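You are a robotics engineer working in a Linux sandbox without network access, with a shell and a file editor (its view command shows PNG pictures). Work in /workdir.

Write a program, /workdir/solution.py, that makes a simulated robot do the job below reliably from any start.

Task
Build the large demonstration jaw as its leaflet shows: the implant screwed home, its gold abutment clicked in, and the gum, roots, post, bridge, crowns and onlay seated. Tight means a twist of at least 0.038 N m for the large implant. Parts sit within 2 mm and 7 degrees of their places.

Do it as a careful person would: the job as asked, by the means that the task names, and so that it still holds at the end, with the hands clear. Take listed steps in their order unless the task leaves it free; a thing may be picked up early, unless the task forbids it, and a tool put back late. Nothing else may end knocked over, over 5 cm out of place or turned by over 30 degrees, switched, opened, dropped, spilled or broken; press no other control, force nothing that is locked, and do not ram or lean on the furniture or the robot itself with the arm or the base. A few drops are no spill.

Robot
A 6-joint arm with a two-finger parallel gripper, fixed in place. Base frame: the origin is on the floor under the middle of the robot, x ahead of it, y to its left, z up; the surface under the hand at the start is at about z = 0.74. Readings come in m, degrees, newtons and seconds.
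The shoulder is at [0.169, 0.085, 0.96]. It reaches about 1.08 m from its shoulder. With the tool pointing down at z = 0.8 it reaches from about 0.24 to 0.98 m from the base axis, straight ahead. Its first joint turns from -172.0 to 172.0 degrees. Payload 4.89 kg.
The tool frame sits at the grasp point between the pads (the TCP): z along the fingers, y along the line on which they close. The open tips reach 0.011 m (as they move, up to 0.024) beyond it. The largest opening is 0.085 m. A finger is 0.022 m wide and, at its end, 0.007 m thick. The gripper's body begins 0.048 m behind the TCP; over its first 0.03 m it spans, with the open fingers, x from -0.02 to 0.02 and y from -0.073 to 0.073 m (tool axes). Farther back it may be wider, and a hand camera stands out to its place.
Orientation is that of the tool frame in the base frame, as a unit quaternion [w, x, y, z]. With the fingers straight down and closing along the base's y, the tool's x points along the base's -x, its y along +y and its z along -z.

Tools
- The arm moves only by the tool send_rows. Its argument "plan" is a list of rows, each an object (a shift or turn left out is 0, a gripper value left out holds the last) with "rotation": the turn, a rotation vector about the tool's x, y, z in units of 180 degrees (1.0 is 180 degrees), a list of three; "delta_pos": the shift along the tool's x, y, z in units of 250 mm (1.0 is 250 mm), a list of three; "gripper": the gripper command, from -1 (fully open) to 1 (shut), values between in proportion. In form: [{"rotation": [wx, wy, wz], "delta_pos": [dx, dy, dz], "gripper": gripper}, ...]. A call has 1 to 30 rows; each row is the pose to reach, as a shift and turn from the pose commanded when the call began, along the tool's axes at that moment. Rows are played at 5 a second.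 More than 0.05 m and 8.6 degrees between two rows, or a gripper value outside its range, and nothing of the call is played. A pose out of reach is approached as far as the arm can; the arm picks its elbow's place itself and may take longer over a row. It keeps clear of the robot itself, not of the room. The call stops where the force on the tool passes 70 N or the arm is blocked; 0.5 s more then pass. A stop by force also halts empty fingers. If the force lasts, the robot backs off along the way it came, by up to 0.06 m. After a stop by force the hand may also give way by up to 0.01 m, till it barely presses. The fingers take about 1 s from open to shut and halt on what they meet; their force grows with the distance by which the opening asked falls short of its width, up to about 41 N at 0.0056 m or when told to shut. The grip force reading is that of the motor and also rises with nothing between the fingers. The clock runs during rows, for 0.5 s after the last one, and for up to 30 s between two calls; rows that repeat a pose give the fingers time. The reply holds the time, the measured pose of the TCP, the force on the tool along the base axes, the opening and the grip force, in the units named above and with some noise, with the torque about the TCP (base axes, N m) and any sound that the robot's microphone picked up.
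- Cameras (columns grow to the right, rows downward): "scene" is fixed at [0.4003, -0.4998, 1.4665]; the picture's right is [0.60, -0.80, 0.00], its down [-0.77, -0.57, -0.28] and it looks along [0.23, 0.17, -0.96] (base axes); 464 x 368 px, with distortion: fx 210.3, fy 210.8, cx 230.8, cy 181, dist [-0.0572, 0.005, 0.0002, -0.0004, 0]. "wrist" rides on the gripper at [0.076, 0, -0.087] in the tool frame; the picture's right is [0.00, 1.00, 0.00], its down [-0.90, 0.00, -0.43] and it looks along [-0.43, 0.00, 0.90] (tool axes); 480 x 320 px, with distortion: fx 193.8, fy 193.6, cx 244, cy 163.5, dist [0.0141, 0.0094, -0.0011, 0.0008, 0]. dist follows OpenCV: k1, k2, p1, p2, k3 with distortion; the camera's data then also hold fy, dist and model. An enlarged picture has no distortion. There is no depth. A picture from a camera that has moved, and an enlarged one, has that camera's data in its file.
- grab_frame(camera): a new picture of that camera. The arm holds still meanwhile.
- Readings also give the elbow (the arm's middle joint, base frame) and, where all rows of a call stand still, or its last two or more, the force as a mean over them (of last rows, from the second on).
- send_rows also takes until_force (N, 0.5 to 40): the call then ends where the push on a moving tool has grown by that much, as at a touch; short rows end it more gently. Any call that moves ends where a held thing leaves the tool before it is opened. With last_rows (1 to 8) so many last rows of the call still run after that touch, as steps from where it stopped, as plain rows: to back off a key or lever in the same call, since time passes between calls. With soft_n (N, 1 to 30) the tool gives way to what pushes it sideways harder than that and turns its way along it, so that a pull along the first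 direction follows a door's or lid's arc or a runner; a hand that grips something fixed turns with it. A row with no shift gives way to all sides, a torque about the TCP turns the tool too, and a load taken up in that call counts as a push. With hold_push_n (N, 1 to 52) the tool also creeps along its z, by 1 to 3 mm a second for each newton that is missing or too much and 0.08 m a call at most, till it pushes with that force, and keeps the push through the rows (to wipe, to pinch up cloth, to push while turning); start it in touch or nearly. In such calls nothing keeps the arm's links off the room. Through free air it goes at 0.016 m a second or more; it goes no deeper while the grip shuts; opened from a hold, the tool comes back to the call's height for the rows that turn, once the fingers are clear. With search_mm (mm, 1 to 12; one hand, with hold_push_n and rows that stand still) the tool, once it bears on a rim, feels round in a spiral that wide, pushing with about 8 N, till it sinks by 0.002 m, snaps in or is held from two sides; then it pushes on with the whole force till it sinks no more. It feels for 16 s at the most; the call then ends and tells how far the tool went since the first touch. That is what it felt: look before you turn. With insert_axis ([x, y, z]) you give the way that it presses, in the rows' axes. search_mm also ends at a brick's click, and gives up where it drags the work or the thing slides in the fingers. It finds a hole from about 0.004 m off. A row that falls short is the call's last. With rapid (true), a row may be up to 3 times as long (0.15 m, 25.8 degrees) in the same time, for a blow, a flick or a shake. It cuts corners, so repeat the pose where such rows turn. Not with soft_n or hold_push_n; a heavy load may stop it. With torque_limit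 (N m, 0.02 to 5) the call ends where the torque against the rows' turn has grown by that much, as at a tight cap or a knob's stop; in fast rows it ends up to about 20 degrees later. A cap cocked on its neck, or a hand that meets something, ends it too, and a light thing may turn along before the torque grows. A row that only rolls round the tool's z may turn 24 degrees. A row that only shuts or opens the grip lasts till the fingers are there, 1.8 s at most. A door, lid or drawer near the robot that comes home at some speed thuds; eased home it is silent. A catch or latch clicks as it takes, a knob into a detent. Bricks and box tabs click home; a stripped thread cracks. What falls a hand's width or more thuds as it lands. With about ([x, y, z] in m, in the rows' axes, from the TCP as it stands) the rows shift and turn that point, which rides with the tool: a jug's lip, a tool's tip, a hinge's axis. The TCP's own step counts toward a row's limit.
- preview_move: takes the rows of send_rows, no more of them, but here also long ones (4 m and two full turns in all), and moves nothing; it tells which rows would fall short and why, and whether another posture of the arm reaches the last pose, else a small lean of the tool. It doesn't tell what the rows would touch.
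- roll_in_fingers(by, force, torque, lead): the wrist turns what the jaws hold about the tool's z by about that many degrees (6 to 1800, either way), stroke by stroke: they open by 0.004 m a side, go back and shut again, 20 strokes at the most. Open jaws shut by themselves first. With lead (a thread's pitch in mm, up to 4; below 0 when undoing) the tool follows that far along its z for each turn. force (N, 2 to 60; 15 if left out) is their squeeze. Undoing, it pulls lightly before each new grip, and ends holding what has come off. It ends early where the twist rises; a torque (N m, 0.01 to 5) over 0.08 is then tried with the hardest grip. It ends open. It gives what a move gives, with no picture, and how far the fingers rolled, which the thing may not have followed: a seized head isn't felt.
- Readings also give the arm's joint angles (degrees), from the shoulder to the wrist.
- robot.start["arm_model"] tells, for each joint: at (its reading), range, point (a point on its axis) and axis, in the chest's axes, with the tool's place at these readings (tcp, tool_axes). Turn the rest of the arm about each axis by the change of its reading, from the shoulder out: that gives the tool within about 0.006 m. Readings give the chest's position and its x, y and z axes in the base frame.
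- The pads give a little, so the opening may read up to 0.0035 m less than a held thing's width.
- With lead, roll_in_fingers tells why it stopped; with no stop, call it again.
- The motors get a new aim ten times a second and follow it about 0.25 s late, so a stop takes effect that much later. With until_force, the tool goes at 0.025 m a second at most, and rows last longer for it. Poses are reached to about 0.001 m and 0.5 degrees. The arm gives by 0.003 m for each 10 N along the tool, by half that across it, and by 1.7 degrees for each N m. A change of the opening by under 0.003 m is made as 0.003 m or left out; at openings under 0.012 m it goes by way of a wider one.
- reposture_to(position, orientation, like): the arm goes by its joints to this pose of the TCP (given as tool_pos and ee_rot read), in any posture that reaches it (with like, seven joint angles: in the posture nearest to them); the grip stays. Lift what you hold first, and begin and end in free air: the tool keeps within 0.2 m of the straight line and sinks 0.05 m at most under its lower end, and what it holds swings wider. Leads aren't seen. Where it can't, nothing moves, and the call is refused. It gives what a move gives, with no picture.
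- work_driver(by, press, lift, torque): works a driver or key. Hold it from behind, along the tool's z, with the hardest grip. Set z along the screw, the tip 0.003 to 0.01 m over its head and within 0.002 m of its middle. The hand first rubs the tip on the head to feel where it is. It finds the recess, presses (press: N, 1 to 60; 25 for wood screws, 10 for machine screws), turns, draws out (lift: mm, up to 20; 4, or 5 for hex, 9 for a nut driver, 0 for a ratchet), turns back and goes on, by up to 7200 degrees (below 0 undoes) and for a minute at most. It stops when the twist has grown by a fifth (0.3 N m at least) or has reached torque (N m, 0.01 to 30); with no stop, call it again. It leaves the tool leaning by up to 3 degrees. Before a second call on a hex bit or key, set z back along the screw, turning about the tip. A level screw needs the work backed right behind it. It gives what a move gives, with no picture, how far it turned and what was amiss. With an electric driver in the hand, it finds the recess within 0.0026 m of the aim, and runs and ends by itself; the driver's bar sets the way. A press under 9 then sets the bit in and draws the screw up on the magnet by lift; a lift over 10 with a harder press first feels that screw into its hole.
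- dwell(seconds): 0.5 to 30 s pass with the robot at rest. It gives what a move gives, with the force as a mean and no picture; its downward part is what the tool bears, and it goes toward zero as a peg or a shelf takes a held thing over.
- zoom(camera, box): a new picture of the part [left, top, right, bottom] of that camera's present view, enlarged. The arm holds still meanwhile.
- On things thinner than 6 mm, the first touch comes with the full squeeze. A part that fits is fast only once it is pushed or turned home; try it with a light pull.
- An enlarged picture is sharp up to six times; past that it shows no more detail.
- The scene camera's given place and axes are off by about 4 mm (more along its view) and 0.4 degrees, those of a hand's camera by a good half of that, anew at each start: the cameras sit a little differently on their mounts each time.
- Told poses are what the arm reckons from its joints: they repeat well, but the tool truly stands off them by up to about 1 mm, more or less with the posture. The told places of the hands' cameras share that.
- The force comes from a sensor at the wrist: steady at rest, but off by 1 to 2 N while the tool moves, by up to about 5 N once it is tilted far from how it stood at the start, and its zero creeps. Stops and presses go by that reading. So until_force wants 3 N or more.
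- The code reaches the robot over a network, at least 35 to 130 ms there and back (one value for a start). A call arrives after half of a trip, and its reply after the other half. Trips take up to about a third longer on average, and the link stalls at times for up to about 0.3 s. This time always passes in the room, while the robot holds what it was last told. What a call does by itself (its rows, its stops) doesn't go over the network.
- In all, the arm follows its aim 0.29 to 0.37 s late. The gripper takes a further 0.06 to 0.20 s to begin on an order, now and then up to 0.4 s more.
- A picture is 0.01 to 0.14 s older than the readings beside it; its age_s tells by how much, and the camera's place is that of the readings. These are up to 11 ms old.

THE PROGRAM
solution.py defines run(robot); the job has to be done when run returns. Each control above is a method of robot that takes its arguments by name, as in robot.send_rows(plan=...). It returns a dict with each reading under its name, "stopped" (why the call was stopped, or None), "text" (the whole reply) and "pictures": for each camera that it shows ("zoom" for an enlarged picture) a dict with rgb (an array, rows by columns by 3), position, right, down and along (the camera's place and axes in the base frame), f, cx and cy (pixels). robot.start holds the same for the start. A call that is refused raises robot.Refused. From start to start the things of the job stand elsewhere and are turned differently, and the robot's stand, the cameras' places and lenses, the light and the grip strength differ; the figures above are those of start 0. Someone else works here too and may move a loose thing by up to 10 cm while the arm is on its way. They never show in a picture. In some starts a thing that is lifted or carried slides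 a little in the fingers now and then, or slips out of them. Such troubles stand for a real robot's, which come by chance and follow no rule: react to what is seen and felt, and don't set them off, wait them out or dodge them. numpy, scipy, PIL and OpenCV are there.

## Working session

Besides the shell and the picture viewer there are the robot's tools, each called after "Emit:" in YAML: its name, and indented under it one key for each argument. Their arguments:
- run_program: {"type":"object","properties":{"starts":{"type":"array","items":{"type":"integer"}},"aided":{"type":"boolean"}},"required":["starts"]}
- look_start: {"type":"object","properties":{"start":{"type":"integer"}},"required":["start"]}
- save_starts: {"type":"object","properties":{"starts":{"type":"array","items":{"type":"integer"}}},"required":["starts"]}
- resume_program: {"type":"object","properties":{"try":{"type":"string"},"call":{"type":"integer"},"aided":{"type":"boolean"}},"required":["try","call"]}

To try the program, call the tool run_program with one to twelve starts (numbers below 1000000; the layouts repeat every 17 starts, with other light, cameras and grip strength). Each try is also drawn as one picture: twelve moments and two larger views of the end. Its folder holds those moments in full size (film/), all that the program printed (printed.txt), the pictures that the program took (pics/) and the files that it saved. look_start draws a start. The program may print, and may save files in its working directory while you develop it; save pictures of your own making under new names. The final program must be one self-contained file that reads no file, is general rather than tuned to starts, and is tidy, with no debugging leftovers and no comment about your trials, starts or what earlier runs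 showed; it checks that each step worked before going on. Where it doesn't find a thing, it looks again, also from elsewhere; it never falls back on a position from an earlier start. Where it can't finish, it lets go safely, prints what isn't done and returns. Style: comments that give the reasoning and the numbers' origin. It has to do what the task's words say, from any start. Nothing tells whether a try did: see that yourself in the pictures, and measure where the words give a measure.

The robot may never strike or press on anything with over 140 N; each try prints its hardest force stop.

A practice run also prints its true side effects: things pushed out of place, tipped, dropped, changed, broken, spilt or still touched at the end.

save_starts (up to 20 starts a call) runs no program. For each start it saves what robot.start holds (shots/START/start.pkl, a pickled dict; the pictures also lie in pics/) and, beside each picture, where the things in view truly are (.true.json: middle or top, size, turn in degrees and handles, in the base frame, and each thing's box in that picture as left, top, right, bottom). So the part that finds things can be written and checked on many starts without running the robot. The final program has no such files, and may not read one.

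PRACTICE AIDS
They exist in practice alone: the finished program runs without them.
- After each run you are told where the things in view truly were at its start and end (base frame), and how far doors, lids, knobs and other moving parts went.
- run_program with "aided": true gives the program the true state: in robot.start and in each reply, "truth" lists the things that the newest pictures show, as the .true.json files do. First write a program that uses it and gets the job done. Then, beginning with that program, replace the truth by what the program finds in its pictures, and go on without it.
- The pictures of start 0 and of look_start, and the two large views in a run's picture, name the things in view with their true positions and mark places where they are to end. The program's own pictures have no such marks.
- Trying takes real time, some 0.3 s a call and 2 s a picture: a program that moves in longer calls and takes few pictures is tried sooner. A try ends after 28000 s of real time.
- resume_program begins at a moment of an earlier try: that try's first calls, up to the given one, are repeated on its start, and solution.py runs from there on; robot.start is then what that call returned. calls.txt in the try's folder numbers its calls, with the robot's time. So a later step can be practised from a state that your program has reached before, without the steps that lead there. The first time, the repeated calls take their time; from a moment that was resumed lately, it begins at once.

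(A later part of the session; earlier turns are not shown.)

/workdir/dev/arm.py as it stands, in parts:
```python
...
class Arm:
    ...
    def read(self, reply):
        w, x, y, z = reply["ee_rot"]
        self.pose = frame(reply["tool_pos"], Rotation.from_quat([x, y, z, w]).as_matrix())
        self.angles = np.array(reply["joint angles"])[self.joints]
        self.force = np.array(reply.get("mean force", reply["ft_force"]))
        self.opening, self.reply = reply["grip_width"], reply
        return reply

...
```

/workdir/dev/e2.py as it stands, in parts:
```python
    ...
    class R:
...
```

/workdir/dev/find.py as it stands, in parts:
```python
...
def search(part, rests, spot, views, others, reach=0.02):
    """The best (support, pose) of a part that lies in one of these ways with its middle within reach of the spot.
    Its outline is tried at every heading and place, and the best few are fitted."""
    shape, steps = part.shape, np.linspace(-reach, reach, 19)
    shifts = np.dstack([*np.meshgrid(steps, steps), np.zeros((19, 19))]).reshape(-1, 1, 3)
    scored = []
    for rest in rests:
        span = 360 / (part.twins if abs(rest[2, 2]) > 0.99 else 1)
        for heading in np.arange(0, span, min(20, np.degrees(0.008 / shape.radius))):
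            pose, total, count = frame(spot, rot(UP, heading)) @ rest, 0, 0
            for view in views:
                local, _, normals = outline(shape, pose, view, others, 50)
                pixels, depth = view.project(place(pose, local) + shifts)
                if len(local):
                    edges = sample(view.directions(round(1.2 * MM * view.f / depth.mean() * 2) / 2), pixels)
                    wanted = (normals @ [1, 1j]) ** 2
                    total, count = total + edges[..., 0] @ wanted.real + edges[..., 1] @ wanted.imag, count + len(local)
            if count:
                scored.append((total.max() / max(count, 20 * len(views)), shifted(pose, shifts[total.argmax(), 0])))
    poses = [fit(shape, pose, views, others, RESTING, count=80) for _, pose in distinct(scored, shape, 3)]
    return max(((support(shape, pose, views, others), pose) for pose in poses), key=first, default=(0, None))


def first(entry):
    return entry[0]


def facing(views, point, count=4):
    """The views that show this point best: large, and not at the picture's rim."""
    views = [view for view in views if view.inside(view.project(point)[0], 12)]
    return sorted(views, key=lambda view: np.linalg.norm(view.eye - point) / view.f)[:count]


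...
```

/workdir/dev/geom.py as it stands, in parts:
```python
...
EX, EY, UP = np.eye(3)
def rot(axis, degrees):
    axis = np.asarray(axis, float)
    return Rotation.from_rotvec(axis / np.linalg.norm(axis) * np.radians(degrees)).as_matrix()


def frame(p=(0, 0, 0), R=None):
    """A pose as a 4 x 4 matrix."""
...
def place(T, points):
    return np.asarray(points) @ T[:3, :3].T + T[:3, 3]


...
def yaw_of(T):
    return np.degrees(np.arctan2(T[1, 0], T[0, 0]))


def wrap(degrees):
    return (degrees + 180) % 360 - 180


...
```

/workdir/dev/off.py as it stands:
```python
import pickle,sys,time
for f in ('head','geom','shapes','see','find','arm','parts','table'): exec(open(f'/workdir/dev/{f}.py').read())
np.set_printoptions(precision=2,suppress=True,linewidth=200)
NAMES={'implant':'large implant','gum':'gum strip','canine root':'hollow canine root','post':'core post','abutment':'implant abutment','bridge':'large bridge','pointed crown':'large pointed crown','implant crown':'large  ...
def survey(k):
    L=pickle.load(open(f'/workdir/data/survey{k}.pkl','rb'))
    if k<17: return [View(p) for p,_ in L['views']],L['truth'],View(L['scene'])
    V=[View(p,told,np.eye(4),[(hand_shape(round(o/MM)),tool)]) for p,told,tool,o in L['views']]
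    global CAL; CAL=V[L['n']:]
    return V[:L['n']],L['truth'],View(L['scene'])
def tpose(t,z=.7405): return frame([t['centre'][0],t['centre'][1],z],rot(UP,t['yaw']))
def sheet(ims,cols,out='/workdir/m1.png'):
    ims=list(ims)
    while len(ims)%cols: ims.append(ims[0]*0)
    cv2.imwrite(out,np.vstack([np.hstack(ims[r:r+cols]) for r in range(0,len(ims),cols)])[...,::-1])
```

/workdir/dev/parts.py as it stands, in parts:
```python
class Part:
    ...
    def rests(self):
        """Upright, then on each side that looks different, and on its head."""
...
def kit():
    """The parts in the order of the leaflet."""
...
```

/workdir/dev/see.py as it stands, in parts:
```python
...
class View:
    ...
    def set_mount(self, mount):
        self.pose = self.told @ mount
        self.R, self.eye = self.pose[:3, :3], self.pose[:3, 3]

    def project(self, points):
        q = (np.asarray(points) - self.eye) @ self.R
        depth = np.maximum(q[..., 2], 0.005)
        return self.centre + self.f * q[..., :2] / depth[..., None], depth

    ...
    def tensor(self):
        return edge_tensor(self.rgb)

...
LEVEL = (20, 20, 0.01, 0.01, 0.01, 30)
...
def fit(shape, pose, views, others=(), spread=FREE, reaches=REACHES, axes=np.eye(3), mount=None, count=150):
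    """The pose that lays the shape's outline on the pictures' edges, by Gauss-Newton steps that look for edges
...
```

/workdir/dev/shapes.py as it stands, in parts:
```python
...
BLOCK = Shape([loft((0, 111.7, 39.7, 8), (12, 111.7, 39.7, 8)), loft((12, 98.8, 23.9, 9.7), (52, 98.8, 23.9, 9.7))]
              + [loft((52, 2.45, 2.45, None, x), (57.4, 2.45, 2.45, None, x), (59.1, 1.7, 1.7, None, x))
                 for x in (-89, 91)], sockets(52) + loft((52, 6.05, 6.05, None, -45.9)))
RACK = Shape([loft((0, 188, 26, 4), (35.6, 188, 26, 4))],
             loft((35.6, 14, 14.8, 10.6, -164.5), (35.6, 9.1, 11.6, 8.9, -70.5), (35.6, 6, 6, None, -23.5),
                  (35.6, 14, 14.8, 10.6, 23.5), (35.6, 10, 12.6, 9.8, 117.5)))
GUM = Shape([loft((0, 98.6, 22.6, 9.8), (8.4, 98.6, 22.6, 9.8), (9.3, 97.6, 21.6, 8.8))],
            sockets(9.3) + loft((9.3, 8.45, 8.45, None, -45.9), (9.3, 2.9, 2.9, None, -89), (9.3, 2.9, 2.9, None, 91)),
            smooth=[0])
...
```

View /workdir/m1.png

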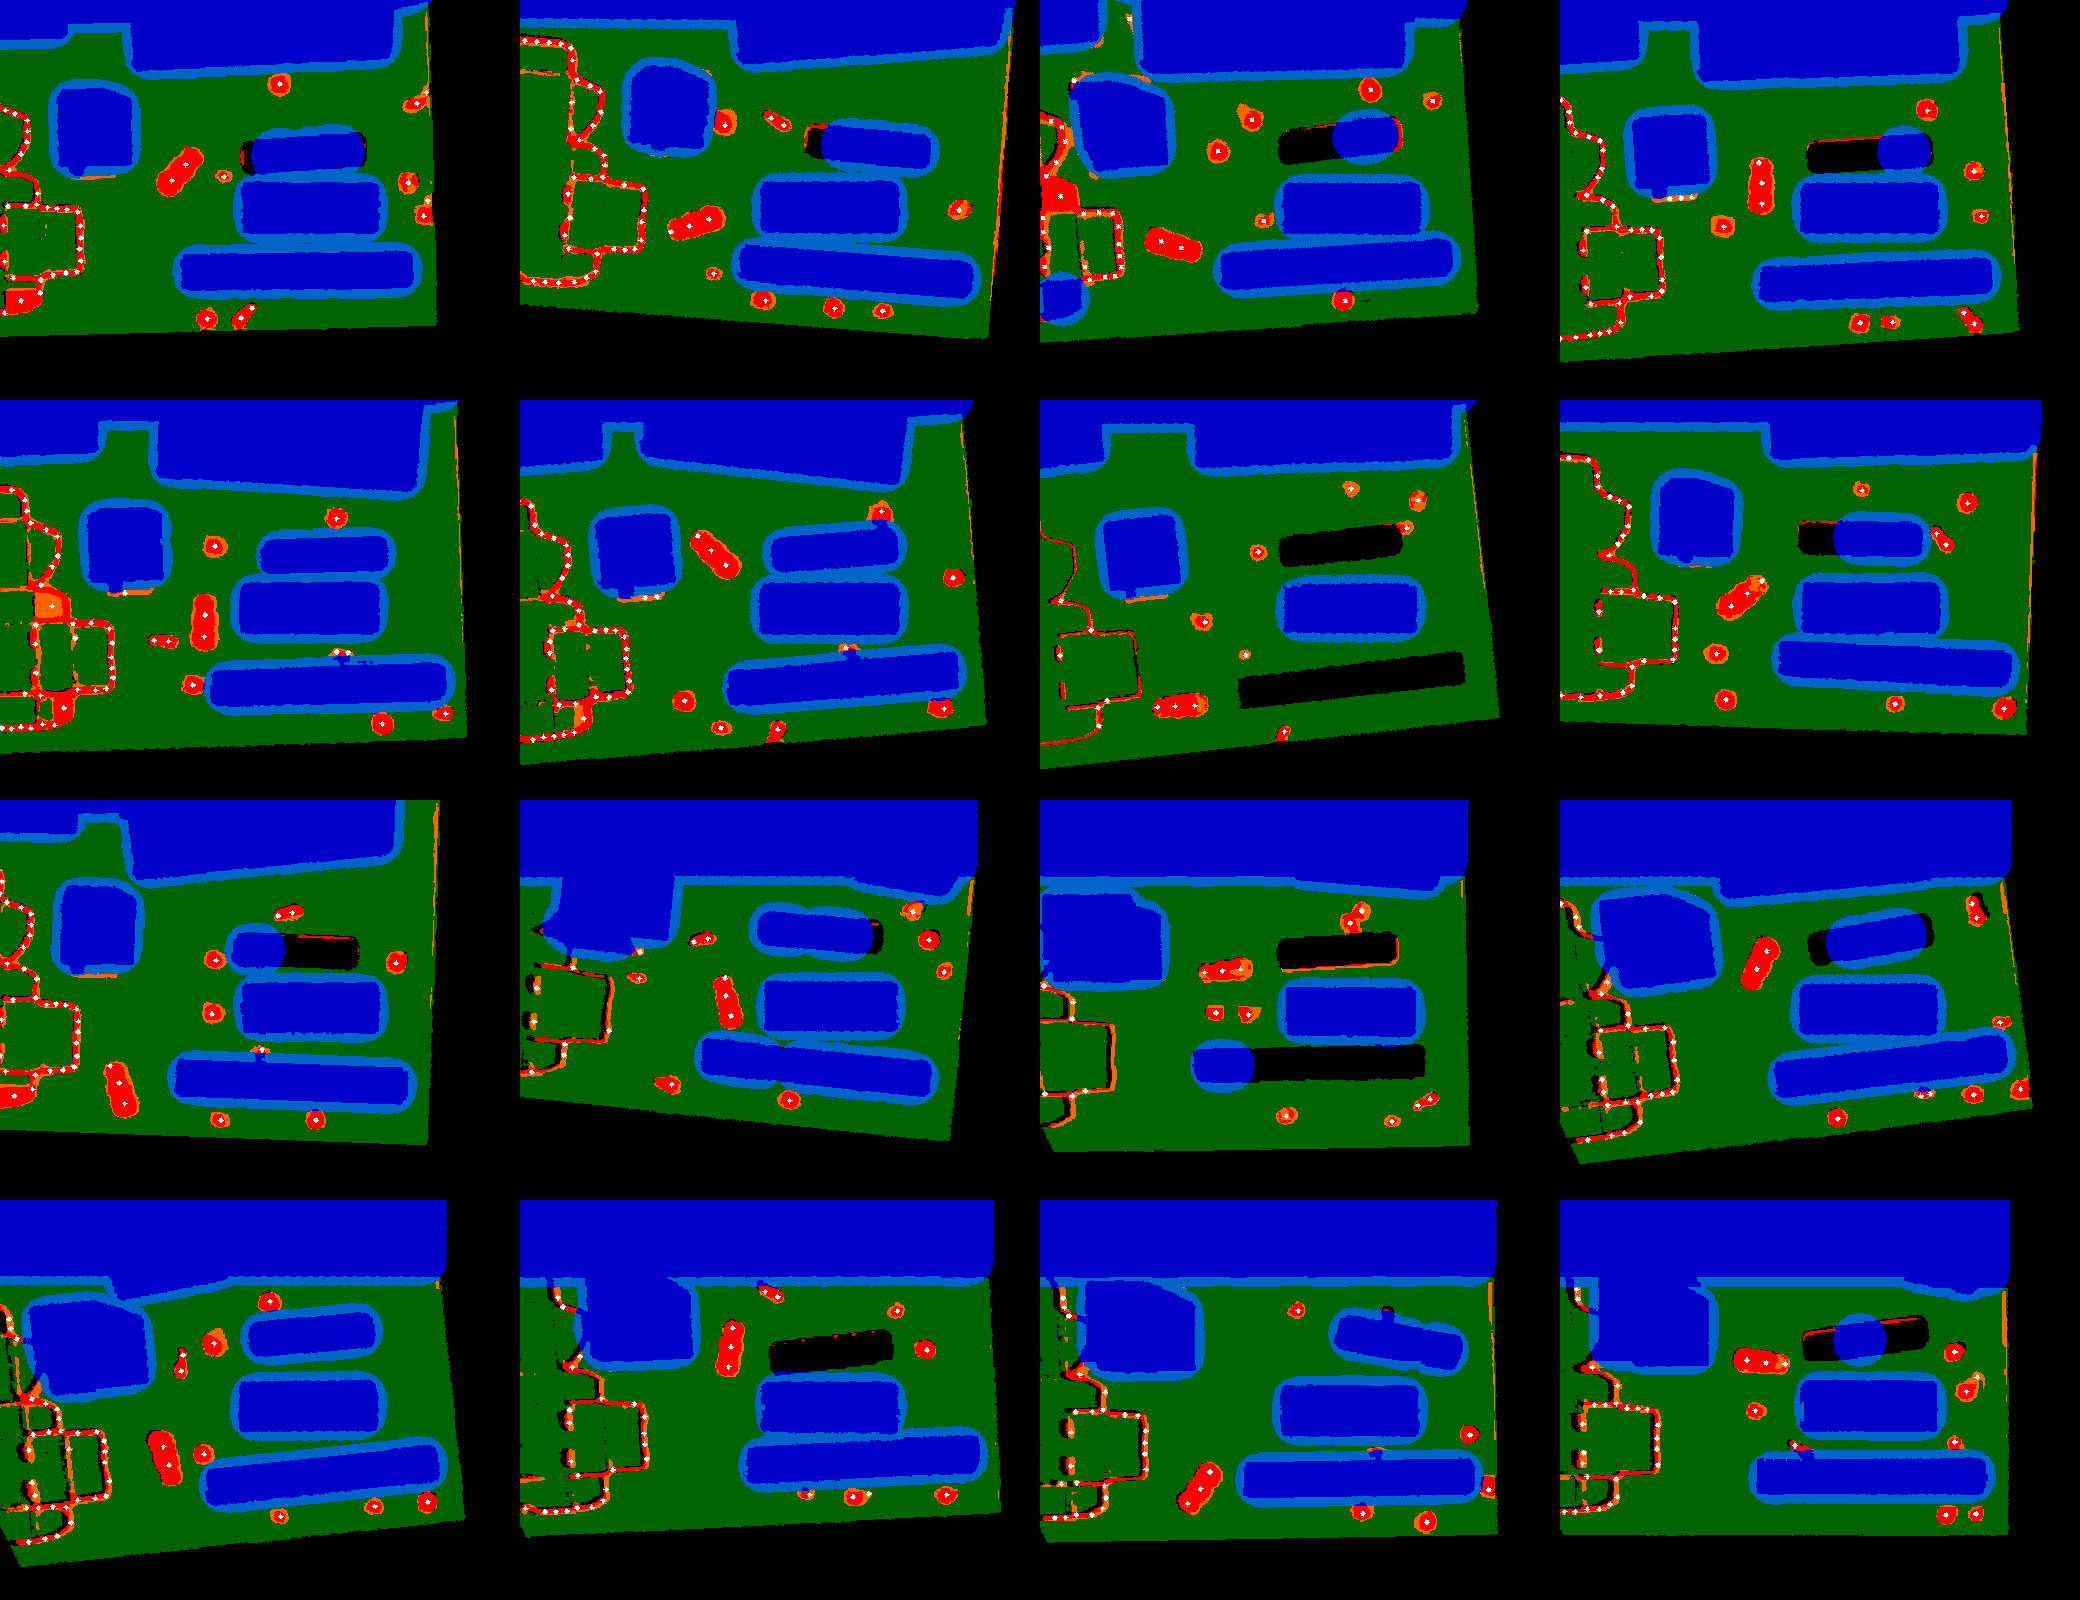

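```bash
cd /workdir; cat > dev/table.py <<'E'


class Table:
    """A height map of the table around the block. It holds what is no piece of the kit; those are drawn in from
    their shapes when needed."""
    CELL, CELLS = 0.002, 620

    def __init__(self, views, block):
        """Where a camera sees the bare table, all along that ray is free. The table is known by its tint, the
        commonest around the block."""
        self.views, self.level = views, block[2, 3]
        self.corner = block[:3, 3] - np.array([1, 1, 0]) * self.CELL * self.CELLS / 2
        middle = slice(self.CELLS // 2 - 100, self.CELLS // 2 + 100)
        tints = np.vstack([self.redraw(view, view.tint)[middle, middle].reshape(-1, 2) for view in views])
        tint = np.median(tints[tints.any(1)], 0)
        self.masks = [plain(view, tint) for view in views]
        self.bare = self.seen_free(0)

        # The top is the hull of the bare cells, and goes on behind the farthest ones. Around it is free air.
        seen, away = np.argwhere(self.bare)[:, ::-1], away_from_robot(block)[:2, 1]
        depth = (seen - self.CELLS / 2) @ away * self.CELL
        far = seen[depth >= min(0.15, depth.max())]
        top, behind = np.zeros((2, self.CELLS, self.CELLS), np.uint8)
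        cv2.fillConvexPoly(top, cv2.convexHull(seen), 1)
        cv2.fillConvexPoly(behind, cv2.convexHull(np.vstack([far, far + (away * self.CELLS).astype(int)])), 1)
        self.top = cv2.erode(top, disc(3)) > 0
        taken = (self.top | (cv2.erode(behind, disc(6)) > 0)) & ~self.bare
        self.heights = np.zeros(taken.shape, np.float32)
        for height in np.r_[0:0.1:0.005, 0.1:0.28:0.01]:
            taken &= ~self.seen_free(height)
            self.heights[taken] = height + 0.005
        # What wasn't seen free is no higher than the label feeder (75 mm), or than the leaflet, which leans back.
        self.heights = np.minimum(self.heights, np.maximum(0.08, 0.02 + 2.5 * self.distances(self.bare)))

    def cells(self, points):
        index = np.clip(np.round((points[..., :2] - self.corner[:2]) / self.CELL), 0, self.CELLS - 1).astype(int)
        return index[..., 1], index[..., 0]

    def redraw(self, view, image, height=0.0):
        """What the view's image shows at this height over each cell."""
        K = np.array([[view.f, 0, view.centre[0]], [0, view.f, view.centre[1]], [0, 0, 1]])
        H = K @ view.R.T @ np.c_[self.CELL * EX, self.CELL * EY, self.corner + height * UP - view.eye]
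        return cv2.warpPerspective(image, H, (self.CELLS,) * 2, flags=cv2.INTER_NEAREST | cv2.WARP_INVERSE_MAP)

    def seen_free(self, height):
        return sum(self.redraw(view, mask, height) for view, mask in zip(self.views, self.masks)) > 0

    def distances(self, cells):
        """For each cell, how far the nearest of these is."""
        return cv2.distanceTransform(np.uint8(~cells), cv2.DIST_L2, 5) * self.CELL

    def drawn(self, bodies):
        heights = np.zeros_like(self.heights)
        for shape, pose in bodies:
            points = place(pose, shape.cloud)
            np.maximum.at(heights, self.cells(points), points[:, 2] - self.level)
        return cv2.morphologyEx(heights, cv2.MORPH_CLOSE, disc(1))

    def large(self, bodies):
        """The cells of other things that are over 60 mm wide, as no loose part is."""
        clear = (self.heights == 0) | (self.distances(self.drawn(bodies) > 0) < 0.012)
        return self.distances(self.distances(clear) > 0.03) < 0.036

    def forget(self, bodies):
        """Take these bodies, with the halo that their edges leave, out of the map."""
        self.heights[(self.distances(self.drawn(bodies) > 0) < 0.014) & ~self.large(bodies)] = 0

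    def spots(self, bodies):
        """Where small things stand that aren't among these bodies, the largest first. Each view votes on what
        is 12 mm over a cell. Steep views count most, since a crown's side can have just the table's colour."""
        odd, votes = 0, 1e-3
        for view, mask in zip(self.views, self.masks):
            rays = view.rays(np.dstack(np.meshgrid(*map(np.arange, view.size))))
            weight = np.float32((rays[..., 2] ** 2 / (rays ** 2).sum(-1)) ** 3)
            for shape, pose in bodies:
                hull = cv2.convexHull(view.project(place(pose, shape.points))[0].astype(np.int32))
                cv2.polylines(cv2.fillConvexPoly(weight, hull, 0), [hull], True, 0, 9)
            odd = odd + self.redraw(view, weight * (1 - cv2.morphologyEx(mask, cv2.MORPH_OPEN, disc(6))), 0.012)
            votes = votes + self.redraw(view, weight, 0.012)
        self.odd = odd = (cv2.GaussianBlur(odd / votes, (0, 0), 1) > 0.62) & self.top & ~self.large(bodies)
        return self.peaks(self.distances(~odd), 0.005, 0.012)

    def peaks(self, size, least, gap):
        """The table's points where a map of distances peaks, the highest first, each outside the others' circles."""
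        size, points = size.copy(), []
        while size.max() > least:
            row, column = np.unravel_index(size.argmax(), size.shape)
            points.append(self.corner + self.CELL * np.array([column, row, 0]))
            cv2.circle(size, (int(column), int(row)), int((size.max() + gap) / self.CELL), 0, -1)
        return points


def plain(view, tint):
    """The pixels that show the table of this tint, as large patches without an edge, or the flat blue card on it."""
    yellow, green = cv2.split(view.tint - tint)
    like = (yellow > -0.07) & (yellow < 0.12) & (np.abs(green) < 0.05)
    smooth = cv2.GaussianBlur(view.tensor[..., 2], (0, 0), 1) < 4 ** 2
    card = cv2.dilate(cv2.erode(np.uint8(yellow < -0.8), disc(2)), disc(10))
    # Opening the mask shuts the gaps in faint outlines.
    mask = cv2.morphologyEx(np.uint8(like & smooth) | card, cv2.MORPH_OPEN, disc(3))
    _, labels, stats, _ = cv2.connectedComponentsWithStats(mask, connectivity=4)
    return mask * (stats[labels, cv2.CC_STAT_AREA] > 2000)


def disc(radius):
    steps = np.arange(-radius, radius + 1)
    return np.uint8(np.hypot(*np.meshgrid(steps, steps)) <= radius + 0.45)


def away_from_robot(block):
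    """The block's frame, turned round if need be so that its y points away from the robot."""
    return block if block[:2, 1] @ block[:2, 3] > 0 else block @ frame(R=rot(UP, 180))
E
sed -i 's/(support(shape, pose, views, others), pose) for pose in poses/(support(shape, pose, views, others, 0.6), pose) for pose in poses/' dev/find.py
cat >> dev/off.py <<'E'
def setup(k):
    V,T,S=survey(k); B=tpose(T[NAMES['block']])
    if k>=17:
        B=fit(BLOCK,B,CAL,reaches=(6,4,3),count=300); B,mount=fit(BLOCK,B,CAL,spread=(10,10,5,.01,.01,10),reaches=(4,3,2,1.4,1,.7,.5,.5),mount=np.eye(4),count=300)
        for v in V: v.set_mount(mount)
    bodies=[(BLOCK,B)]+[(s,fit(s,tpose(T[NAMES[n]],B[2,3]),V,spread=LEVEL)) for s,n in ((RACK,'rack'),(GUM,'gum'))]
    return V,T,B,bodies
E
cat > dev/t_id.py <<'E'
exec(open('/workdir/dev/off.py').read())
K=[p for p in kit() if p.name not in('gum','post','abutment','onlay')]
for k in map(int,sys.argv[1:]):
    V,T,B,bodies=setup(k); t0=time.time()
    t=Table(V,B); spots=t.spots(bodies); print('start',k,len(spots))
    for s in spots:
        views=facing(V,s+UP*.015); d,n=min((np.linalg.norm((s-T[NAMES.get(p.name,p.name)]['centre'])[:2]),p.name) for p in K if NAMES.get(p.name,p.name) in T)
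        res=[search(p,p.rests[1:2] if p.name=='implant' else p.rests[:1],s,views,bodies) for p in K]
        i=int(np.argmax([r[0] for r in res])); p=K[i]; tt=T.get(NAMES.get(p.name,p.name))
        print('  %-14s d%3.0f v%d'%(n,d*1000,len(views)),' '.join(('[%2.0f]' if q.name==n and d<.03 else ' %2.0f ')%(100*r[0]) for q,r in zip(K,res)),'' if p.name==n else 'WRONG',(place(res[i][1],p.shape.middle)-tt['centre'])*1000 if p.name==n else '', '%.0f'%wrap(yaw_of(res[i][1])-tt['yaw']) if p.name==n else '')
    print('  %.0fs'%(time.time()-t0))
E
export OMP_NUM_THREADS=1 OPENBLAS_NUM_THREADS=1; (python3 dev/t_id.py 17 18 > /tmp/a.txt &  python3 dev/t_id.py 23 24 > /tmp/b.txt; wait); cat /tmp/a.txt /tmp/b.txt
```

```text
start 17 16
  bridge         d 20 v4  24   23   18   20   29  [75]  34   42   [ 0.17 -0.58 -3.96] -0
  bridge         d 15 v4  27   22   20   19   17  [74]  44   66   [ 0.17 -0.51 -3.94] -0
  molar root     d  5 v4  18   32   33  [62]  33   22   35   35   [ 1.41 -0.71 -2.  ] -0
  implant crown  d  2 v4  22   23   24   24   18   20   49  [77]  [ 1.5  -1.32 -2.87] -1
  pointed crown  d  1 v3  22   24   21   23   21   20  [76]  46   [ 0.63 -0.52 -3.08] -5
  drilled molar  d  1 v3  21   27   28   35  [69]  16   30   33   [ 1.47 -0.8  -2.33] 1
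  premolar root  d  9 v3  24   48  [62]  27   18   14   34   26   [ 1.44 -1.01 -2.04] -180
  implant        d  7 v4 [53]  14   21   16   14   15   25   28   [ 1.28 -0.42 -3.22] 149
  canine root    d  1 v4  17  [74]  37   25   15   16   26   26   [ 0.14 -0.16 -2.55] -2
  implant        d 17 v4 [53]  11   11   14   15   15   27   28   [ 1.29 -0.43 -3.21] 149
  bridge         d114 v4  22   28   27   26   32   21   28   28  WRONG  
  bridge         d134 v4  23   33   32   29   32   24   28   30  WRONG  
  bridge         d152 v4  24   30   30   27   30   24   32   30  WRONG  
  drilled molar  d 27 v3  22   24   28   24  [41]  20   22   27   [ 5.03  0.46 -2.34] 178
  bridge         d170 v4  25   29   28   27   32   22   31   27  WRONG  
  premolar root  d 33 v3  24   37   41   28   19   16   34   26   [ 2.24 -2.41 -0.85] 16
  25s
start 18 16
  bridge         d 24 v3  28   26   23   17   19  [68]  35   40   [ 4.33  0.25 -2.63] -0
  drilled molar  d  6 v3  25   23   25   30  [65]  22   31   34   [ 2.83 -0.36 -1.22] 0
  bridge         d 12 v3  26   27   24   21   19  [68]  40   60   [ 4.25  0.18 -2.65] -1
  molar root     d  5 v4  20   30   32  [54]  32   18   36   34   [ 2.72 -1.18 -0.64] -2
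  pointed crown  d  4 v3  23   26   18   17   14   15  [71]  48   [ 3.82 -1.61 -1.11] 5
  implant crown  d  5 v2  23   26   26   26   15   25   47  [87]  [ 4.11 -0.16 -0.05] 0
  premolar root  d  5 v3  20   42  [59]  27   18   15   31   33   [ 3.5  -0.96 -0.21] 180
  implant        d 13 v4 [48]  16   17   11   10   13   29   25   [ 3.98 -0.76 -1.6 ] 150
  canine root    d  4 v4  21  [70]  38   29   16   12   24   23   [ 3.31 -0.89 -1.91] -3
  implant        d 12 v4 [48]  17   13   10   11   12   27   25   [ 3.93 -0.75 -1.64] 149
  drilled molar  d 93 v3  15   16   12   12   10    9   25   18  WRONG  
  drilled molar  d111 v4  25   29   27   27   30   22   29   24   [-49.84 113.09  -0.01] -88
  drilled molar  d127 v4  20   28   28   24   32   21   28   23   [-49.53 101.11   0.25] -84
  drilled molar  d 84 v4  25   24   23   24   31   22   30   24   [-50.04  83.     0.06] 104
  bridge         d 44 v4  26   27   30   23   21   31   45   71  WRONG  
  drilled molar  d162 v4  24   22   20   17   16   18   25   25  WRONG  
  24s
start 23 19
  drilled molar  d460 v2  22   11    9   10    9   18   27   20  WRONG  
  bridge         d 23 v3  18   23   17   17   25  [64]  26   35   [ 1.39  0.61 -0.14] -1
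  bridge         d 10 v3  20   21   17   19   24  [64]  26   47   [ 1.38  0.65 -0.14] -1
  implant crown  d  2 v3  14   18   14   13    9   11   36  [63]  [0.16 0.14 1.35] 1
  drilled molar  d  3 v3  14   20   18   23  [53]  15   26   21   [0.45 0.61 1.47] 1
  molar root     d  2 v4  12   23   20  [39]  18   11   20   21   [0.64 0.6  1.52] 179
  pointed crown  d  1 v2  14   15   14   13    9   15  [58]  34   [0.27 0.55 0.71] 1
  drilled molar  d500 v0   0    0    0    0    0    0    0    0  WRONG  
  premolar root  d  2 v3  31   32  [53]  18   16   17   27   31   [0.05 0.09 1.32] -179
  implant        d 14 v4 [41]  14   11   11   10   11   23   17   [0.49 0.52 0.85] 111
  bridge         d 40 v3  17   21   16   13   18   23   36   55  WRONG  
  canine root    d  1 v4  12  [58]  27   21   12    9   23   18   [1.03 0.37 0.83] 1
  drilled molar  d 81 v3  17   20   23   23   22   15   23   22  WRONG  
  drilled molar  d 96 v3  24   20   21   21   22   17   24   22  WRONG  
  drilled molar  d110 v3  21   24   22   23   23   18   25   30  WRONG  
  drilled molar  d128 v3  21   23   22   23   22   18   25   30  WRONG  
  drilled molar  d418 v2  24   15   13   12   14   17   29   24  WRONG  
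  drilled molar  d479 v0   0    0    0    0    0    0    0    0  WRONG  
  drilled molar  d469 v2  22   18   10   10   15   16   28   25  WRONG  
  22s
start 24 14
  bridge         d 22 v3  21   19   16   17   16  [64]  37   37   [ 2.45 -1.12  1.58] -1
  bridge         d 12 v3  24   21   19   17   15  [62]  40   57   [ 2.41 -1.13  1.56] -1
  implant crown  d  3 v2  30   33   31   26   17   23   61  [83]  [ 2.17 -1.43  2.97] -4
  molar root     d  3 v3  17   31   29  [48]  29   15   35   37   [ 1.37 -0.99  2.95] 178
  drilled molar  d  2 v4  18   28   24   30  [61]  12   33   31   [ 2.1  -1.25  3.4 ] 1
  pointed crown  d  1 v3  22   23   16   16   13   11  [59]  39   [ 2.02 -0.35  2.79] -2
  premolar root  d  3 v3  17   36  [53]  24   18   12   32   28   [ 1.26 -0.62  3.38] -0
  implant        d 10 v4 [39]  14   13   16   13   15   32   33   [ 1.85 -0.51  2.69] 149
  canine root    d  3 v4  18  [47]  35   21   15   13   27   23   [ 1.58 -0.18  3.13] -169
  implant        d 14 v4 [39]  14   15   15   13   16   32   33   [ 1.83 -0.47  2.7 ] 150
  bridge         d 45 v4  23   22   20   22   19   22   42   68  WRONG  
  bridge         d100 v4  19   25   23   27   28   20   26   26  WRONG  
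  bridge         d 76 v4  19   21   20   22   28   21   27   26  WRONG  
  bridge         d118 v4  18   25   25   24   28   18   24   20  WRONG  
  21s
```

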